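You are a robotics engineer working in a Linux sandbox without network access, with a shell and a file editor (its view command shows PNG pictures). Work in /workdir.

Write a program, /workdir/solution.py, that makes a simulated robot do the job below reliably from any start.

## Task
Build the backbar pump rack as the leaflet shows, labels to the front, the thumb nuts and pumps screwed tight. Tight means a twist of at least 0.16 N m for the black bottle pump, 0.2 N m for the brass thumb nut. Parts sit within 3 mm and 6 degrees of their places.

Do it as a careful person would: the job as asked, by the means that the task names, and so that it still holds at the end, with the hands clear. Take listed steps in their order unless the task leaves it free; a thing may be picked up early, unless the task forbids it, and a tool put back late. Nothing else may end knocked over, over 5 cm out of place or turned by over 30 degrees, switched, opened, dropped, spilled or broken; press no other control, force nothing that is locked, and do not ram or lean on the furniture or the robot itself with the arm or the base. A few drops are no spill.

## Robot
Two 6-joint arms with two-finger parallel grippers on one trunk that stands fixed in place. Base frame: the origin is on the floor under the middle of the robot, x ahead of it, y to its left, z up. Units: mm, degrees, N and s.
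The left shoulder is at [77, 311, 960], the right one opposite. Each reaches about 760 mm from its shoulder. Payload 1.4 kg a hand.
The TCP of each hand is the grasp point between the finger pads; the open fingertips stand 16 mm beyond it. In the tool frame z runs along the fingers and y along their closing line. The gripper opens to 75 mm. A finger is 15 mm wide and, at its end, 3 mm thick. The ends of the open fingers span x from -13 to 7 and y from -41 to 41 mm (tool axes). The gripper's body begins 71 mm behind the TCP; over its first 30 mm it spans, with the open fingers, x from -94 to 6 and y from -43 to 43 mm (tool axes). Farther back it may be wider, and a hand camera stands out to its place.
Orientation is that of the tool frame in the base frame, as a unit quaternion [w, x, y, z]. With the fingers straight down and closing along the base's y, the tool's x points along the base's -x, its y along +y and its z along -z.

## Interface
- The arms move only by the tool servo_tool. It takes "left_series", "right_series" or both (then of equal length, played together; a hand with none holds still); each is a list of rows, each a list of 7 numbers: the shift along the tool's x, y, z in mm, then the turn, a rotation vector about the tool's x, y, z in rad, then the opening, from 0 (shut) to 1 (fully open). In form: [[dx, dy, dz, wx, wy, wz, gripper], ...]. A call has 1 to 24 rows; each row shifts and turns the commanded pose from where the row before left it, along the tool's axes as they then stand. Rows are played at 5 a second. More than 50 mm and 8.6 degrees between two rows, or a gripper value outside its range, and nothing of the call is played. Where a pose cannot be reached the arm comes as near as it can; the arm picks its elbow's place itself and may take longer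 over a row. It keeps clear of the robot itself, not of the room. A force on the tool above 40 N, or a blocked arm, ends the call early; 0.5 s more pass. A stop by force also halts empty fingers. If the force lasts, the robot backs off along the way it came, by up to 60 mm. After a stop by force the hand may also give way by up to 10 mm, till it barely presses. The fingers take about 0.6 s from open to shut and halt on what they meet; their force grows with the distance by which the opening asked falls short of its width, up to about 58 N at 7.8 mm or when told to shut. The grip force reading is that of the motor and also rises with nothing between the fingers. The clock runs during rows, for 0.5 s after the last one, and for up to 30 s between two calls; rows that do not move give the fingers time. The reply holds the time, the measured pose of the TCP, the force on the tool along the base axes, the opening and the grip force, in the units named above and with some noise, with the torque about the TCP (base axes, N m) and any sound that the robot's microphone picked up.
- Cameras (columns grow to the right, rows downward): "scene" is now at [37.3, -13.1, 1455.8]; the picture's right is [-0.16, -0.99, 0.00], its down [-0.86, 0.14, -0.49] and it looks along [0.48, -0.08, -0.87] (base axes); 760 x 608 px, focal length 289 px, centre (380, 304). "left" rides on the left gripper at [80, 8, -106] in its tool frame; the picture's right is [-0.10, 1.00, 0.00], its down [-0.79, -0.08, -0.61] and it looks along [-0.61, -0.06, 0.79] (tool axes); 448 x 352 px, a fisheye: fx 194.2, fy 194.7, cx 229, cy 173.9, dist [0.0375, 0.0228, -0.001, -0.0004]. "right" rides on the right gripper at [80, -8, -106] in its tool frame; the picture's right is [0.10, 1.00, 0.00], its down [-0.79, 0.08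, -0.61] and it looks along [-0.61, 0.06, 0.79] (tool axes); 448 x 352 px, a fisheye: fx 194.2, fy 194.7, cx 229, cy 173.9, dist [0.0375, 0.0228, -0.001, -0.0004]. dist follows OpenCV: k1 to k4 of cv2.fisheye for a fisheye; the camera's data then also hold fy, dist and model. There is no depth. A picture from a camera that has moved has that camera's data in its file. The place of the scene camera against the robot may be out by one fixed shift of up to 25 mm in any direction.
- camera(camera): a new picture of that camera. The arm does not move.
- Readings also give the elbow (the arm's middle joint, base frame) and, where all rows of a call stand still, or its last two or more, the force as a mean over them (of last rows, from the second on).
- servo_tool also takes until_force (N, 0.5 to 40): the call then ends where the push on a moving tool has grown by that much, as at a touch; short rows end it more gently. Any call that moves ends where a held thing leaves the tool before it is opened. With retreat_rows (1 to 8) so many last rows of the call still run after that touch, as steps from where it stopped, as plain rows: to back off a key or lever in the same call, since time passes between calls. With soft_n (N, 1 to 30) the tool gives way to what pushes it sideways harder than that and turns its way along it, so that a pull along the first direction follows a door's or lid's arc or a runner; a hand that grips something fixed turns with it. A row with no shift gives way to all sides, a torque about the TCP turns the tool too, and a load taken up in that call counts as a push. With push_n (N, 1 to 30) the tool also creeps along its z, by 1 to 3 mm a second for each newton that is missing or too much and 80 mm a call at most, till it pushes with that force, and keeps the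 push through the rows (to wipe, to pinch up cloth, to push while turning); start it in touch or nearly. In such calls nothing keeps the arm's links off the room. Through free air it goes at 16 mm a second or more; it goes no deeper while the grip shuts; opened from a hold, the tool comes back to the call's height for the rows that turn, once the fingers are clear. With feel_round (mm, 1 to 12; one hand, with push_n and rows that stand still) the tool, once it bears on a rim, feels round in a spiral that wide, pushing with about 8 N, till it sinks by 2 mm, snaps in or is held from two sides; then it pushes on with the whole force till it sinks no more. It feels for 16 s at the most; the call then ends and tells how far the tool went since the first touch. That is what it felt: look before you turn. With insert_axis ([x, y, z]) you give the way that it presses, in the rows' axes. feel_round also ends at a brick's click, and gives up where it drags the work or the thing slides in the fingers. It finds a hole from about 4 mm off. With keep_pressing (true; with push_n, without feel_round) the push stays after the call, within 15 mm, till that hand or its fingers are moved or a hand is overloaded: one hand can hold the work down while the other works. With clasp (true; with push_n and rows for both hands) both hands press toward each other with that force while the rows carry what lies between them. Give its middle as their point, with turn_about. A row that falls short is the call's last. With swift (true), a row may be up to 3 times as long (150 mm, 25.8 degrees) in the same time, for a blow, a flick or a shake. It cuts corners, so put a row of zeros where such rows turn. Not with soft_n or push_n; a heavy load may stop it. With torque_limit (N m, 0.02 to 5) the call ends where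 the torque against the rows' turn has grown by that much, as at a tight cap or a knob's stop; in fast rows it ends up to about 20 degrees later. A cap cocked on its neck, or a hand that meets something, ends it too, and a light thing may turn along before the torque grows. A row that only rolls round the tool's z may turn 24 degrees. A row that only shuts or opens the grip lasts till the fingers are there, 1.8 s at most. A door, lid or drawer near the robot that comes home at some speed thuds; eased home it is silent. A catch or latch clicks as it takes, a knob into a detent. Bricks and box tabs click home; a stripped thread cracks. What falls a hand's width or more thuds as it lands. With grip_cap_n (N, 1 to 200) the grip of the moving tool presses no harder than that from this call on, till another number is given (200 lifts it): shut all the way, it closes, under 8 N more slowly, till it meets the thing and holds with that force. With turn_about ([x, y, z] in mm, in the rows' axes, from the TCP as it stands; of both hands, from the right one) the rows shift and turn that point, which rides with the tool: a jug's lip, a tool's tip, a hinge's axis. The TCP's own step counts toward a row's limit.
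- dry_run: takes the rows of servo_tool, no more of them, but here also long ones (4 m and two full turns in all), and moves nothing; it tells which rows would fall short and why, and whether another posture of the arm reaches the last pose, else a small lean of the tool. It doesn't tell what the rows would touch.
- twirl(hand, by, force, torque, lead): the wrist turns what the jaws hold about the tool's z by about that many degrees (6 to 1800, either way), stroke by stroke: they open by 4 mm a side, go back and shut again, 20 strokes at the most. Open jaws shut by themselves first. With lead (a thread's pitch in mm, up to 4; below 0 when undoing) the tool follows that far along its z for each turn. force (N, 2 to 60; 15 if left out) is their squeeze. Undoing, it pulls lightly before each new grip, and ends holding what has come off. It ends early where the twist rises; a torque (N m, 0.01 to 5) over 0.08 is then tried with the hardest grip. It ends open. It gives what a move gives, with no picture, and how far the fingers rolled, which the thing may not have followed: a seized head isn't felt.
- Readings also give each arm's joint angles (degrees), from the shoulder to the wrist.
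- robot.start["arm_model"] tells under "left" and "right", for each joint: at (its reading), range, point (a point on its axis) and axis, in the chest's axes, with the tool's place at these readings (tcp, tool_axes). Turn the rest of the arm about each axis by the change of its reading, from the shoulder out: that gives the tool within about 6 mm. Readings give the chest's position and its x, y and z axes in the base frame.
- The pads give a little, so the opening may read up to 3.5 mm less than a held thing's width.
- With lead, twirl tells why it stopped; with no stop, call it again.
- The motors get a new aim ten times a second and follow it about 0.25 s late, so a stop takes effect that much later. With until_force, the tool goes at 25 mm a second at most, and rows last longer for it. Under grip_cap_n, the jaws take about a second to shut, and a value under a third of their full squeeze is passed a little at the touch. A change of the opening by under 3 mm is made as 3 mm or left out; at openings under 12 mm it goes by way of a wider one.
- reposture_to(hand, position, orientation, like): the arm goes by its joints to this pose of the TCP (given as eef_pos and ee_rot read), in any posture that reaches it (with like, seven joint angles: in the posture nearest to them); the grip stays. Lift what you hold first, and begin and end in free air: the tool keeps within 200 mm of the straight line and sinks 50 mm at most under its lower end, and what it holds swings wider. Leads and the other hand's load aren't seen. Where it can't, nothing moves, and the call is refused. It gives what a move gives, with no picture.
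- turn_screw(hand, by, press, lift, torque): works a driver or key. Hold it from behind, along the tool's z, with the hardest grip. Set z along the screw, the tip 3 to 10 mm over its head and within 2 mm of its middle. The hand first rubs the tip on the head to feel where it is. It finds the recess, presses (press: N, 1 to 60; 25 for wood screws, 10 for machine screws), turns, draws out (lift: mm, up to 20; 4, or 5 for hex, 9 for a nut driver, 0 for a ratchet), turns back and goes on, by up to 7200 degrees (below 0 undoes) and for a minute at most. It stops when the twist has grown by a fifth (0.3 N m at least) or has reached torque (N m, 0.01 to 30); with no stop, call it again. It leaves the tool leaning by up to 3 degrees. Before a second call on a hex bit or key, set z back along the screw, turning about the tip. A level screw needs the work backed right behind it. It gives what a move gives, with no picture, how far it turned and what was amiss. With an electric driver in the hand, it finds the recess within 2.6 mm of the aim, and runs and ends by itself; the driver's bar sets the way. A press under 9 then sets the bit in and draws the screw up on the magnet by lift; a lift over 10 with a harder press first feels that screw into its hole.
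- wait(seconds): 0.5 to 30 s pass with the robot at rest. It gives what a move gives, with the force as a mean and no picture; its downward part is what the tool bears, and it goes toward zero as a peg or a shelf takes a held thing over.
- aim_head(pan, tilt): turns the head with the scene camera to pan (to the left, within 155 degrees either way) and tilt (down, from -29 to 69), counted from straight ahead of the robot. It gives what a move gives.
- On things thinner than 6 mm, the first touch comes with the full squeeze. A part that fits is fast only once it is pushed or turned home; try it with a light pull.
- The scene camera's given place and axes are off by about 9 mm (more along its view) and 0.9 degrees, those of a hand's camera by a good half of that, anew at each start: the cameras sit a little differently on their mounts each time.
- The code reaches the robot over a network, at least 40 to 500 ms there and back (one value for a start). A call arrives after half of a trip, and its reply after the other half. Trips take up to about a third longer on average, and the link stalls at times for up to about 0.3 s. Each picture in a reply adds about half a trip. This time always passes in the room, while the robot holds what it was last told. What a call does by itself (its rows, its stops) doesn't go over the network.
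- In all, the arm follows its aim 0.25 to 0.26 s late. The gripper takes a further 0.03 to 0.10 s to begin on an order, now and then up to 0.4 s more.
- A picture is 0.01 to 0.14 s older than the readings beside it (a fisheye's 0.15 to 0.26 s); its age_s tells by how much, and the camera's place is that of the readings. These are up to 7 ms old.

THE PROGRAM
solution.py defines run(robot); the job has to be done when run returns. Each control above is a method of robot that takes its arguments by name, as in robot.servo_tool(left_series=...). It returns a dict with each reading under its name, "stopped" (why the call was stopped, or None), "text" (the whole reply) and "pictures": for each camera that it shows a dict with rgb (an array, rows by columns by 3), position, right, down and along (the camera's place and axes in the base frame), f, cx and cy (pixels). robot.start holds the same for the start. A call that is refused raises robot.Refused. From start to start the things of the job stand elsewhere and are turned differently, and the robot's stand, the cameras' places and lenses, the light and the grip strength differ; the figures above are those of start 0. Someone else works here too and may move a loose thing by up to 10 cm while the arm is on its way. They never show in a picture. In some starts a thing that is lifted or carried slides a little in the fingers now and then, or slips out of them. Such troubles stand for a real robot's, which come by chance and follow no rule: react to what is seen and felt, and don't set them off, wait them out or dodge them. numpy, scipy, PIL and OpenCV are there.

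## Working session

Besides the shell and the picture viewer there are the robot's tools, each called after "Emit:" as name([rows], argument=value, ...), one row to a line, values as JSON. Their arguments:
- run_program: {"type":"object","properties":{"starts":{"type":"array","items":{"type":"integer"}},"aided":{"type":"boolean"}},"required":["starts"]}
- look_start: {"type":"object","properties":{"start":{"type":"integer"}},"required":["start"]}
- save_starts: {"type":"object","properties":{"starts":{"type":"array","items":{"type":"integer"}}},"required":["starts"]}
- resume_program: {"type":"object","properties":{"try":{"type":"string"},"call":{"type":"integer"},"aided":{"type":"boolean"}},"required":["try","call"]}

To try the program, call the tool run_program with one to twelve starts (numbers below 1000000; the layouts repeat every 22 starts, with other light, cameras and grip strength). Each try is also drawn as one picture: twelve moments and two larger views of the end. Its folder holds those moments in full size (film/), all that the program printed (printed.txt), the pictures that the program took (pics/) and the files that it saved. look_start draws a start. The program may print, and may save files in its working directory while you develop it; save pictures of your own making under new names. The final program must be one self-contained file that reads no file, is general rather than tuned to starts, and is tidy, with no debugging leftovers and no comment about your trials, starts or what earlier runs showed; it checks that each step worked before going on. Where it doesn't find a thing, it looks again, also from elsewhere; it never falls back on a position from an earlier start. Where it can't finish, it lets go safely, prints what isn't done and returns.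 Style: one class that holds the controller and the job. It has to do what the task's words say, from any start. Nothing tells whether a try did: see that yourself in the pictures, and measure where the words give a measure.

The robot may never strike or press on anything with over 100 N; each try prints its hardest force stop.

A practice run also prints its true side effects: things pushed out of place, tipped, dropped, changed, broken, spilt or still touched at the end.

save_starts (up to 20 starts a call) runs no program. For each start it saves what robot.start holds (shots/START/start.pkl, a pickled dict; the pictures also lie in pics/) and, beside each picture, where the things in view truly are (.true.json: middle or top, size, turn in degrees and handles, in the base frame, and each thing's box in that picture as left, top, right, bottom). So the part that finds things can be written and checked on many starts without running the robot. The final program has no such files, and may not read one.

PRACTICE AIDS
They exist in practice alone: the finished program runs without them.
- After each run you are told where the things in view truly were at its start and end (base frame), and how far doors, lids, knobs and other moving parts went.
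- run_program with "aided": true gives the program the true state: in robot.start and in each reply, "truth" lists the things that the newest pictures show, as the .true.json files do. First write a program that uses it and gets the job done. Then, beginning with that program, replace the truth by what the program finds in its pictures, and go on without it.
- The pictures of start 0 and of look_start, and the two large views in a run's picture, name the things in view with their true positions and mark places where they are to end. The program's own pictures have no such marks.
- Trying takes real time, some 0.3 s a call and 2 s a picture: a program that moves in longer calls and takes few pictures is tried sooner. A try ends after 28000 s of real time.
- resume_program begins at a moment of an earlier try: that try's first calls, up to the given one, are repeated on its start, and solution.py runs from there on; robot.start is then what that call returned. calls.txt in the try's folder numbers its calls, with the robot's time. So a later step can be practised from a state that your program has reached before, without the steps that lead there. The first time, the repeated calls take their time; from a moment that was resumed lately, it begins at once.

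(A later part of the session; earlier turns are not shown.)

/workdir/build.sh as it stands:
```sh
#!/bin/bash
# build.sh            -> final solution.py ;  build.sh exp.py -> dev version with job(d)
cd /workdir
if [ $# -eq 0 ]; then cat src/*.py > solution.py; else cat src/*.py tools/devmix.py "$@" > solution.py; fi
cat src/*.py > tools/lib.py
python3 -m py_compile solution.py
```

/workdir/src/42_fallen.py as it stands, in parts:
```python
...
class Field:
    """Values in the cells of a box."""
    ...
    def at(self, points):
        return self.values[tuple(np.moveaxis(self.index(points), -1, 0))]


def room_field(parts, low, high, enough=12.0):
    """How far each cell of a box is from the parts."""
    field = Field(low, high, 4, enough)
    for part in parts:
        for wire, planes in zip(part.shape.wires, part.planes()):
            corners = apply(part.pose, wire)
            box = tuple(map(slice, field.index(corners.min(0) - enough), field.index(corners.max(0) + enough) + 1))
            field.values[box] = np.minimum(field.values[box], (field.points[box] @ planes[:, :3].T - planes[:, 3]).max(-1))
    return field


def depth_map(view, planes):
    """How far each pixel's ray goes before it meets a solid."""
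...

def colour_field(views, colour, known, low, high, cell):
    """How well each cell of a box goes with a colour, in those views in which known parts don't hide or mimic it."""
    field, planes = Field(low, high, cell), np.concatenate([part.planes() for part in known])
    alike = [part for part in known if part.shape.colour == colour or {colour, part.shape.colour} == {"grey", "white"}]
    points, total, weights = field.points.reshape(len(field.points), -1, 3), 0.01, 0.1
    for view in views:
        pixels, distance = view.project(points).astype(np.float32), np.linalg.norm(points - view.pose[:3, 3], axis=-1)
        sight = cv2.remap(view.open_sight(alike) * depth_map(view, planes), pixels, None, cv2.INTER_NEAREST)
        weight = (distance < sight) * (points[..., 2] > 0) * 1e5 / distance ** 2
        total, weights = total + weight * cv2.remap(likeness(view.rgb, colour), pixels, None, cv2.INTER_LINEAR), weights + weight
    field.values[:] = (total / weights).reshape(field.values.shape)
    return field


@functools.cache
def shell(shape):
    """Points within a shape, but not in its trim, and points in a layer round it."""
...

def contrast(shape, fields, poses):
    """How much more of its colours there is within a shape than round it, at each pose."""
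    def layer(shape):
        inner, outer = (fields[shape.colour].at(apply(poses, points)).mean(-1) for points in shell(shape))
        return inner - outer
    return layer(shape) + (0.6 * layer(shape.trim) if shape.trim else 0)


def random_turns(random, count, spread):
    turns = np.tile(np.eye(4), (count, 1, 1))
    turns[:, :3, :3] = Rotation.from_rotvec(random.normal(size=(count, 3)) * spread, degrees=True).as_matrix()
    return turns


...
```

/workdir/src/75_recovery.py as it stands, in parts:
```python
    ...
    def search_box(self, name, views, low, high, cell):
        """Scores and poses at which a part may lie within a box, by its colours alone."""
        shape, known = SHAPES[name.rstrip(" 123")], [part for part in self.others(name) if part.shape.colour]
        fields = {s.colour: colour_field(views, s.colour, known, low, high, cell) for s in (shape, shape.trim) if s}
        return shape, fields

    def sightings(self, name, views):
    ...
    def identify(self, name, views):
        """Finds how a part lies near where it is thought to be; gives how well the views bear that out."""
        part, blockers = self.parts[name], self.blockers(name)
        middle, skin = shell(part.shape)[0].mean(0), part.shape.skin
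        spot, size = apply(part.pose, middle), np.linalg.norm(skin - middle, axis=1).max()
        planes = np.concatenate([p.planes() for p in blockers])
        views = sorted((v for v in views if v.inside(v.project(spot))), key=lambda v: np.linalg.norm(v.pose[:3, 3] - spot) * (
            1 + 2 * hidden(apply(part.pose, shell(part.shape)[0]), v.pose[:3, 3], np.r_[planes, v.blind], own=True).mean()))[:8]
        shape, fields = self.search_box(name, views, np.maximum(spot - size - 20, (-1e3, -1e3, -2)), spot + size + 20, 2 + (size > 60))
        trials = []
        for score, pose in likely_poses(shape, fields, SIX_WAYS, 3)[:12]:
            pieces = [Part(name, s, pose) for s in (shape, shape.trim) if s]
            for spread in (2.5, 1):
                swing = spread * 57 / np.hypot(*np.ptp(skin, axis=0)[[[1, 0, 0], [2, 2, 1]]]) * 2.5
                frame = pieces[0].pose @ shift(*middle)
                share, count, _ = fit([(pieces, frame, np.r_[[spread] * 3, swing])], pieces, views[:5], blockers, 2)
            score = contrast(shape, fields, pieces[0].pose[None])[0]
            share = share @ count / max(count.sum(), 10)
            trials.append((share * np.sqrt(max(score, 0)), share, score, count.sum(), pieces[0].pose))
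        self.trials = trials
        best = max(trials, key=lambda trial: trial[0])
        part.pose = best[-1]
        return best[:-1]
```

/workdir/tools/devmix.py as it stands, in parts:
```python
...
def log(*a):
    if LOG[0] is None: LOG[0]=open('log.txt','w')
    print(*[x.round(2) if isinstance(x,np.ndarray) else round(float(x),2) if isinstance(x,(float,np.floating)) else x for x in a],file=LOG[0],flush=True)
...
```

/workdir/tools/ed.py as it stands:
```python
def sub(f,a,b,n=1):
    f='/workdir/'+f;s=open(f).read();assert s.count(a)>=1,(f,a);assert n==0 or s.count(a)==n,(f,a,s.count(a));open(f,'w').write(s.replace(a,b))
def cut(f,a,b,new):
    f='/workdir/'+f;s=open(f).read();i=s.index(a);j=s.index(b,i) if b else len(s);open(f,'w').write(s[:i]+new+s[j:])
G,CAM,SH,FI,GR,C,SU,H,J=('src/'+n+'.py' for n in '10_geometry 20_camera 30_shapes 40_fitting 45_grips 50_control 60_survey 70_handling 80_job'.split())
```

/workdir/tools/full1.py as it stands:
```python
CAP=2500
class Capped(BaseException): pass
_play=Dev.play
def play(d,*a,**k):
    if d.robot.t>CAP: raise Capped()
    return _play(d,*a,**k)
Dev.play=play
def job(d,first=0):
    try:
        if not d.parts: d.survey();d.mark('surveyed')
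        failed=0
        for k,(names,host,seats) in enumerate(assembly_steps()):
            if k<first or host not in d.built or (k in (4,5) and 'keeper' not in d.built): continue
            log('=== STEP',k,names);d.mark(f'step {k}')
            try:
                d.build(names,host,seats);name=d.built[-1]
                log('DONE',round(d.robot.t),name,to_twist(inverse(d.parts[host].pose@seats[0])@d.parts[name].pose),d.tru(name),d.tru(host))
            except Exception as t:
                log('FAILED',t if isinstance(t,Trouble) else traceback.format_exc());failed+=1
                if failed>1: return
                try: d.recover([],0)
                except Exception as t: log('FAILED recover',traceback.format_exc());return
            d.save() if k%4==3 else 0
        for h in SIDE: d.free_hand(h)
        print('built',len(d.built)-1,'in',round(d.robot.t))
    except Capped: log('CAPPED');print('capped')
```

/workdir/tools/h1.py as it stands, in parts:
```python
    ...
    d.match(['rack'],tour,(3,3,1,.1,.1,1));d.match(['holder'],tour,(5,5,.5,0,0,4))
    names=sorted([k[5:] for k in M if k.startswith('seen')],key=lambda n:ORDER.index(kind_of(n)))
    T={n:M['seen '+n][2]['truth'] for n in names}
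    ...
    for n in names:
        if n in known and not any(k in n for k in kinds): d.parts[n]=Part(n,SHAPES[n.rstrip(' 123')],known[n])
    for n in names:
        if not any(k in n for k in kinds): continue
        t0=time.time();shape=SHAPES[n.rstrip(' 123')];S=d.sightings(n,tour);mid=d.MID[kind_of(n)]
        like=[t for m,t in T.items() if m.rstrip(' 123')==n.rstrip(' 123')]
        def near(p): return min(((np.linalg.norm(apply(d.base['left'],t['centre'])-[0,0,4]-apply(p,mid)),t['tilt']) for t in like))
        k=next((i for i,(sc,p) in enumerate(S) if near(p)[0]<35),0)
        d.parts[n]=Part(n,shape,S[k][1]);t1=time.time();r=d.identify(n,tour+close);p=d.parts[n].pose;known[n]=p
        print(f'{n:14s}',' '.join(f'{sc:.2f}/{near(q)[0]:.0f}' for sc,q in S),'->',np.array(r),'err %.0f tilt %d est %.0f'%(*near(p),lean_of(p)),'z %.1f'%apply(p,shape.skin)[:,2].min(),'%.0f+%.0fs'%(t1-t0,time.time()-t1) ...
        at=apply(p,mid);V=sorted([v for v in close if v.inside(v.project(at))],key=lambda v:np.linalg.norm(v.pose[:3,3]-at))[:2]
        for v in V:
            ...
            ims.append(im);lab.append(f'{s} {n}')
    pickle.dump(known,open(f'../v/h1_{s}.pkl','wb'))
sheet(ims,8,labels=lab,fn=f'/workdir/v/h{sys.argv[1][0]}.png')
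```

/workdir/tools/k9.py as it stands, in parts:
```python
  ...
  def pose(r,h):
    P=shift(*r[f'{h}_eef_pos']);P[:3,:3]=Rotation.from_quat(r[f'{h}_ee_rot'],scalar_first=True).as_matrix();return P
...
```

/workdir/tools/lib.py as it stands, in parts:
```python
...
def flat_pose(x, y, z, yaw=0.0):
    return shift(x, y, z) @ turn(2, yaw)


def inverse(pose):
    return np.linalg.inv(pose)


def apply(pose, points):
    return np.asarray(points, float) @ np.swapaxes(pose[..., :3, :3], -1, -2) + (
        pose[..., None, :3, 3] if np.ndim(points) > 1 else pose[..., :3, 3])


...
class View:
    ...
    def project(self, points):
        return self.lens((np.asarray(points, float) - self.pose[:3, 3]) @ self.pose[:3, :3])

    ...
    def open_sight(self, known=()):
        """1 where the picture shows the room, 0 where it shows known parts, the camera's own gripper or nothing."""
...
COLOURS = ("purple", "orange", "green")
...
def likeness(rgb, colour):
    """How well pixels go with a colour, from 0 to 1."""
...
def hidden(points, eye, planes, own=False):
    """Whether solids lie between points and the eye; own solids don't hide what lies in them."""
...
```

View /workdir/v/a.png

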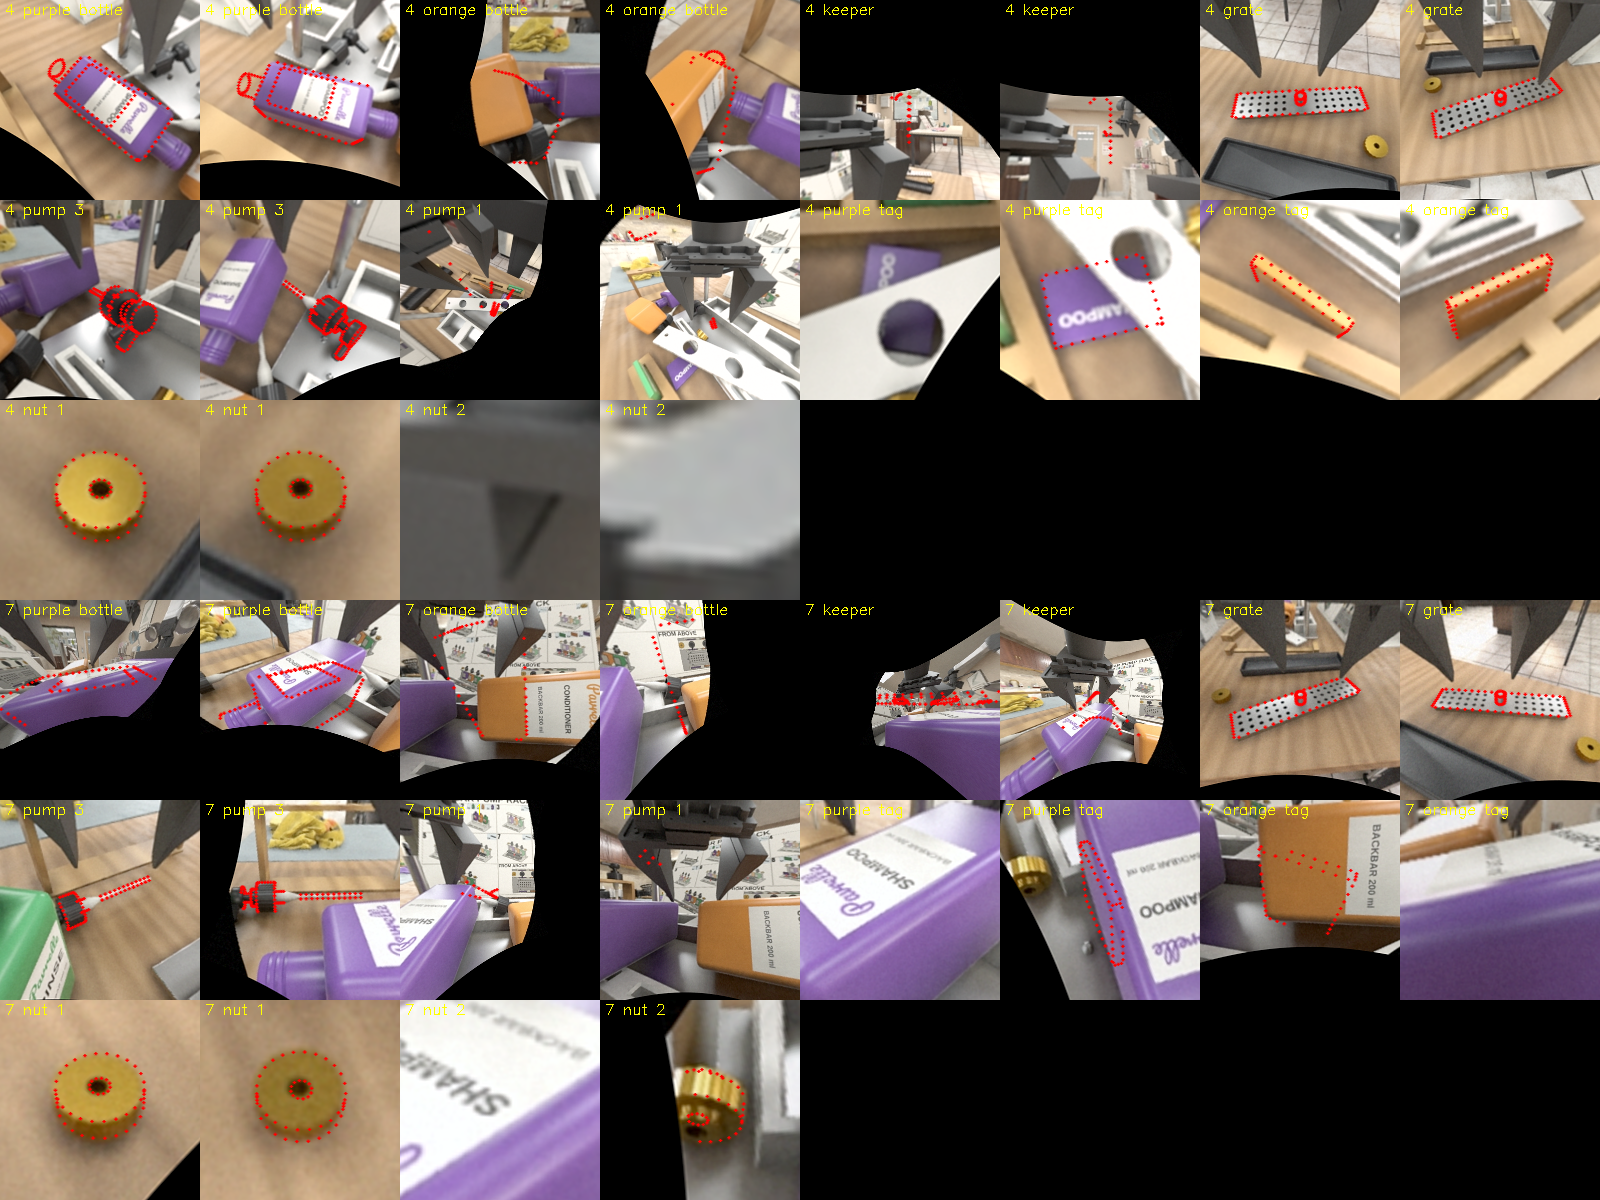

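```bash
cd /workdir/tools; cat > g2.py <<'E'
from ed import *
F='src/42_fallen.py';R='src/75_recovery.py'
cut(F,'def colour_field','@functools.cache','''def colour_mask(rgb, colour):
    """The likeness of pixels to a colour; on bottles and tags the print counts as that colour."""
    like = likeness(rgb, colour).astype(np.float32)
    if colour in COLOURS:
        within = np.zeros_like(like)
        for outline in cv2.findContours((like > 0.5).astype(np.uint8), cv2.RETR_EXTERNAL, cv2.CHAIN_APPROX_SIMPLE)[0]:
            cv2.fillConvexPoly(within, cv2.convexHull(outline), 1)
        like = np.maximum(like, within * cv2.dilate(likeness(rgb, "white").astype(np.float32), np.ones((3, 3))))
    return like


def colour_field(views, colour, known, low, high, cell):
    """How well each cell of a box goes with a colour, in those views in which known parts don't hide or mimic it."""
    field, planes = Field(low, high, cell), np.concatenate([part.planes() for part in known])
    alike = [part for part in known if part.shape.colour == colour or {colour, part.shape.colour} == {"grey", "white"}]
    points, total, weights = field.points.reshape(len(field.points), -1, 3), 0.2, 0.6
    for view in views:
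        pixels, distance = view.project(points).astype(np.float32), np.linalg.norm(points - view.pose[:3, 3], axis=-1)
        sight = cv2.remap(view.open_sight(alike) * depth_map(view, planes), pixels, None, cv2.INTER_NEAREST)
        seen = (distance < sight) & (points[..., 2] > 0)
        total, weights = total + seen * cv2.remap(colour_mask(view.rgb, colour), pixels, None, cv2.INTER_LINEAR), weights + seen
    field.values[:] = (total / weights).reshape(field.values.shape) ** 2
    return field


''')
cut(F,'def contrast','def random_turns','''def contrast(shape, fields, poses):
    """How much more of its colours there is within a shape than round it, at each pose; it can't float or sink in."""
    def layer(shape):
        inner, outer = (fields[shape.colour].at(apply(poses, points)).mean(-1) for points in shell(shape))
        return inner - outer

    gap = fields["room"].at(apply(poses, shell(shape)[0])).min(-1)
    return layer(shape) + (0.6 * layer(shape.trim) if shape.trim else 0) - 0.02 * (np.abs(gap - 2) - 5).clip(0)


''')
sub(F,'''    """How far each cell of a box is from the parts."""
    field = Field(low, high, 4, enough)
''','''    """How far each cell of a box is from the parts, or at the most."""
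    field = Field(low, high, 4, enough)
''')
sub(R,'''        return shape, fields
''','''        room = fields["room"] = room_field(known, np.subtract(low, 12), high, 30)
        room.values = np.minimum(room.values, room.points[..., 2])
        return shape, fields
''')
sub(R,'''key=lambda v: np.linalg.norm(v.pose[:3, 3] - spot) * (
            1 + 2 * hidden(apply(part.pose, shell(part.shape)[0]), v.pose[:3, 3], np.r_[planes, v.blind], own=True).mean()))[:8]''',
'''key=lambda v: abs(np.log(np.linalg.norm(v.pose[:3, 3] - spot) / (2 * size + 60))) +
            2 * hidden(apply(part.pose, shell(part.shape)[0]), v.pose[:3, 3], np.r_[planes, v.blind], own=True).mean())[:9]''')
E
python3 g2.py; cd ..; ./build.sh tools/full1.py; cd tools; sed -i 's/V=sorted(\[v for v in close if v.inside(v.project(at))\],key=lambda v:np.linalg.norm(v.pose\[:3,3\]-at))\[:2\]/V=sorted([v for v in close if v.inside(v.project(at),60) and v.project(at)[1]<220],key=lambda v:abs(np.log(np.linalg.norm(v.pose[:3,3]-at)\/(np.ptp(shape.skin,axis=0).max()+60))))[:2]/' h1.py
sed -i "s/^    for n in names:\n        if n in known/XX/" h1.py; python3 - <<'E'
s=open('h1.py').read()
s=s.replace("if n in known and not any(k in n for k in kinds):","if n in known:").replace("t0=time.time();shape","d.parts.pop(n,None);t0=time.time();shape").replace("p=d.parts[n].pose;known[n]=p","p=d.parts[n].pose;known[n]=p\n        if r[1]<.3: del known[n]").replace("    pickle.dump(known","        if n not in known: del d.parts[n]\n    pickle.dump(known")
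s=s.replace("apply(d.base['left'],t['centre'])-[0,0,4]","apply(B,t['centre'])").replace("    names=sorted(","    rk=[t for v in L['views'] for t in v.truth if 'pump rack' in t['name']];B=d.parts['rack'].pose@inverse(flat_pose(*(np.array(rk[-1]['centre'])-61*Z),rk[-1]['yaw']+90)) if rk else d.base['left']\n    names=sorted(")
open('h1.py','w').write(s)
E
rm -f ../v/h1_*.pkl; export OMP_NUM_THREADS=1 OPENBLAS_NUM_THREADS=1; (timeout 550 python3 h1.py 4 > ../v/h4.txt 2>&1 &) ; timeout 550 python3 h1.py 7; sleep 8; cat ../v/h4.txt; python3 -c "
import cv2,numpy as np
cv2.imwrite('../v/a.png',np.vstack([cv2.imread('../v/h4.png'),cv2.imread('../v/h7.png')]))"
```

```text
== 7 [-197.25 -422.38  198.03  349.15]
purple bottle  0.60/3 0.12/53 0.10/432 -> [  0.28   0.4    0.49 203.65] err 16 tilt 97 est 79 z 8.2 7+3s
orange bottle  0.28/27 0.10/33 0.07/340 -> [ 0.12  0.2   0.34 42.39] err 41 tilt 85 est 153 z -15.0 6+3s
keeper         0.49/337 0.48/208 0.41/384 -> [ 0.19  0.27  0.46 53.98] err 220 tilt 8 est 161 z -0.2 8+4s
grate          0.60/117 0.58/20 0.49/414 -> [  0.57   0.83   0.48 147.91] err 6 tilt 0 est 175 z -6.4 7+3s
pump 3         0.77/10 0.34/60 0.35/15 -> [  0.61   0.64   0.91 347.56] err 8 tilt 89 est 89 z -11.5 12+5s
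pump 1         0.33/346 0.36/107 0.36/9 -> [  0.17   0.29   0.34 141.12] err 5 tilt 111 est 94 z 14.0 13+5s
purple tag     0.55/104 0.54/126 0.31/146 -> [ 0.12  0.21  0.34 46.  ] err 110 tilt 90 est 163 z 43.4 6+2s
orange tag     0.40/85 0.32/98 0.32/119 -> [ 0.13  0.21  0.38 54.55] err 99 tilt 89 est 19 z 2.9 6+2s
nut 1          0.49/8 0.41/5 0.17/182 -> [  0.45   0.57   0.64 160.42] err 5 tilt 90 est 89 z 5.2 5+2s
nut 2          0.41/4 0.17/228 0.17/183 -> [  0.62   0.73   0.71 181.85] err 1 tilt 0 est 2 z -1.1 6+2s
== 4 [-187.27 -415.57  116.57  404.18]
purple bottle  0.60/22 0.20/61 0.14/75 -> [  0.37   0.52   0.51 293.18] err 3 tilt 90 est 90 z 1.6 7+3s
orange bottle  0.23/19 0.08/62 0.06/83 -> [ 0.07  0.12  0.37 35.81] err 13 tilt 107 est 93 z -3.2 6+3s
keeper         0.43/543 0.48/342 0.49/247 -> [ 0.1   0.16  0.36 66.6 ] err 523 tilt 8 est 165 z -2.8 8+4s
grate          0.61/106 0.60/5 0.44/903 -> [  0.55   0.76   0.53 330.26] err 1 tilt 0 est 1 z -1.3 7+3s
pump 3         0.57/29 0.34/106 0.29/144 -> [  0.43   0.58   0.55 397.69] err 0 tilt 77 est 77 z -1.5 11+5s
pump 1         0.34/112 0.19/70 0.21/139 -> [ 0.09  0.18  0.25 73.  ] err 95 tilt 83 est 89 z 9.9 12+5s
purple tag     0.32/18 0.19/159 0.14/294 -> [ 0.09  0.17  0.26 42.24] err 24 tilt 90 est 72 z -5.3 6+2s
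orange tag     0.47/263 0.40/187 0.32/3 -> [  0.32   0.57   0.31 128.78] err 2 tilt 0 est 178 z -1.0 6+2s
nut 1          0.39/7 0.32/4 0.28/272 -> [  0.57   0.68   0.71 178.8 ] err 1 tilt 0 est 0 z -0.3 5+2s
nut 2          0.32/5 0.28/270 0.25/267 -> [  0.37   0.46   0.62 113.82] err 3 tilt 64 est 63 z 6.0 6+2s
```

View /workdir/v/a.png

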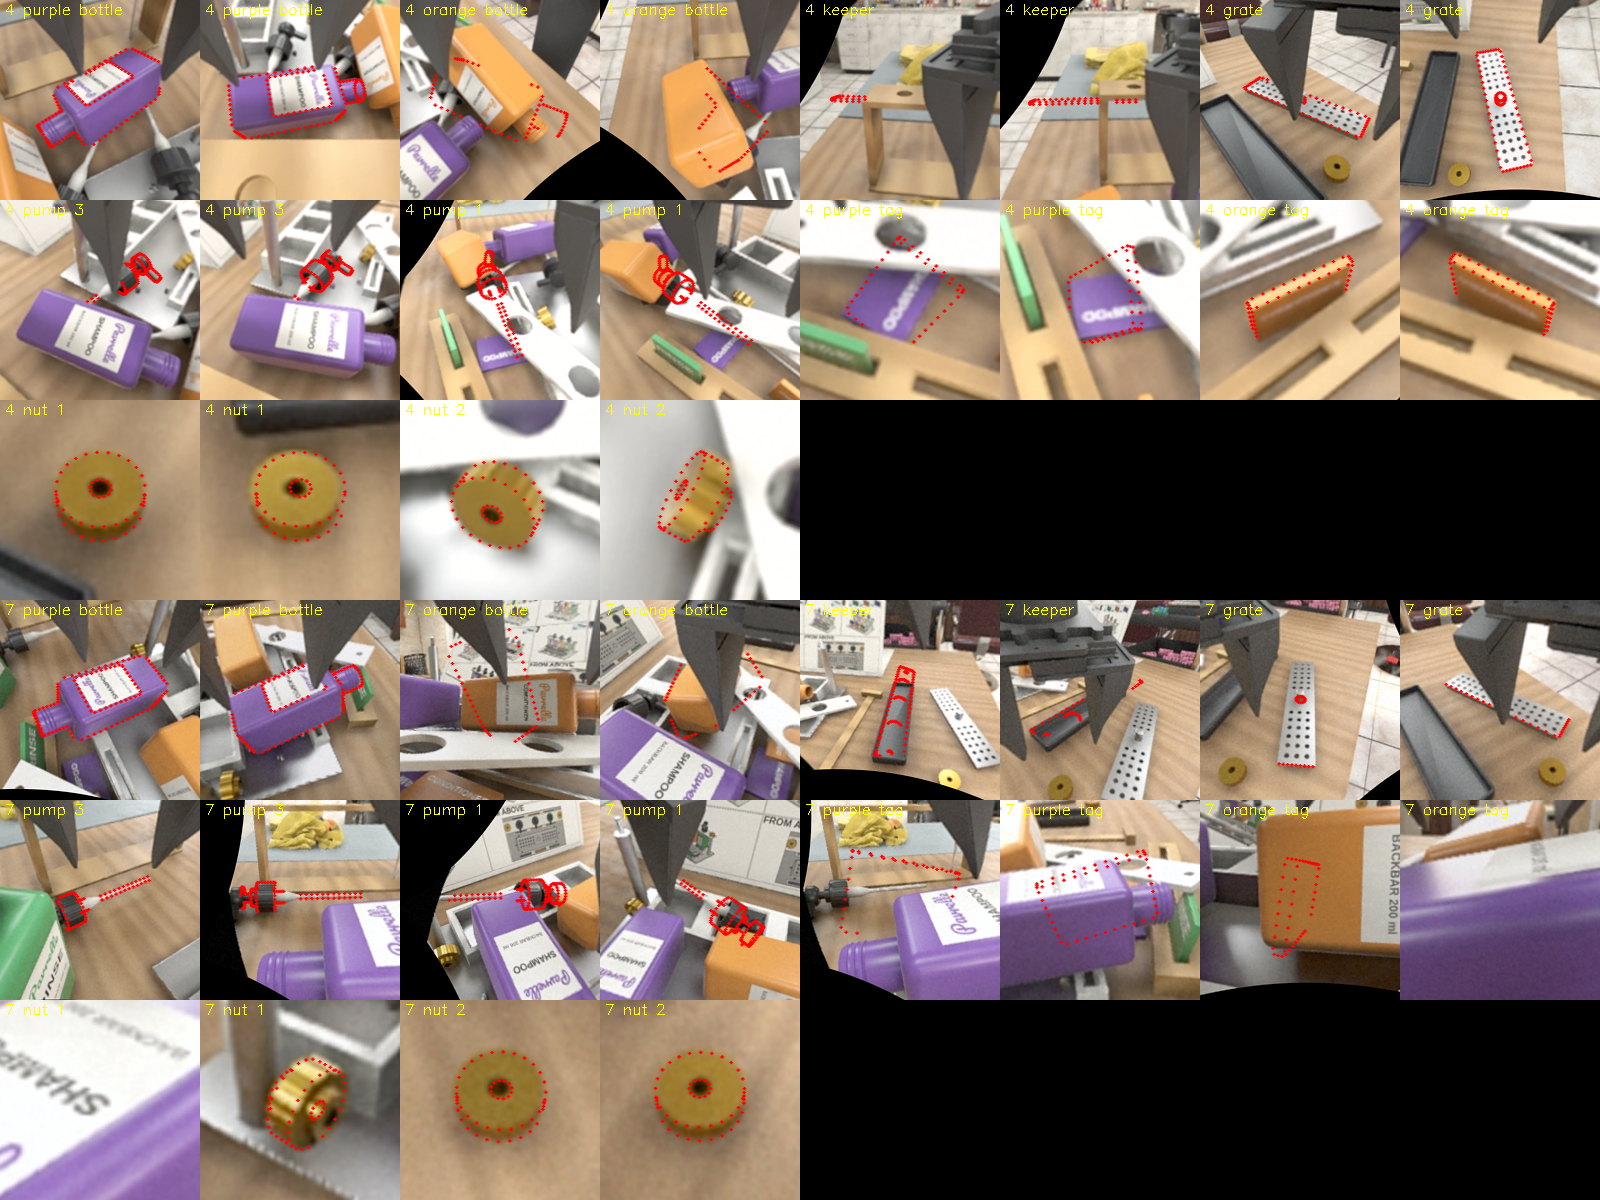

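```bash
cd /workdir; ls; wc -l src/*.py; cat build.sh
```

```text
__pycache__
build.sh
mk.sh
old
pics
runs
shots
solution.py
src
start0
tools
v
   186 src/10_geometry.py
   160 src/20_camera.py
   251 src/30_shapes.py
   204 src/40_fitting.py
   129 src/42_fallen.py
   104 src/45_grips.py
   364 src/50_control.py
   113 src/60_survey.py
   442 src/70_handling.py
    45 src/75_recovery.py
   131 src/80_job.py
  2129 total
#!/bin/bash
# build.sh            -> final solution.py ;  build.sh exp.py -> dev version with job(d)
cd /workdir
if [ $# -eq 0 ]; then cat src/*.py > solution.py; else cat src/*.py tools/devmix.py "$@" > solution.py; fi
cat src/*.py > tools/lib.py
python3 -m py_compile solution.py
```

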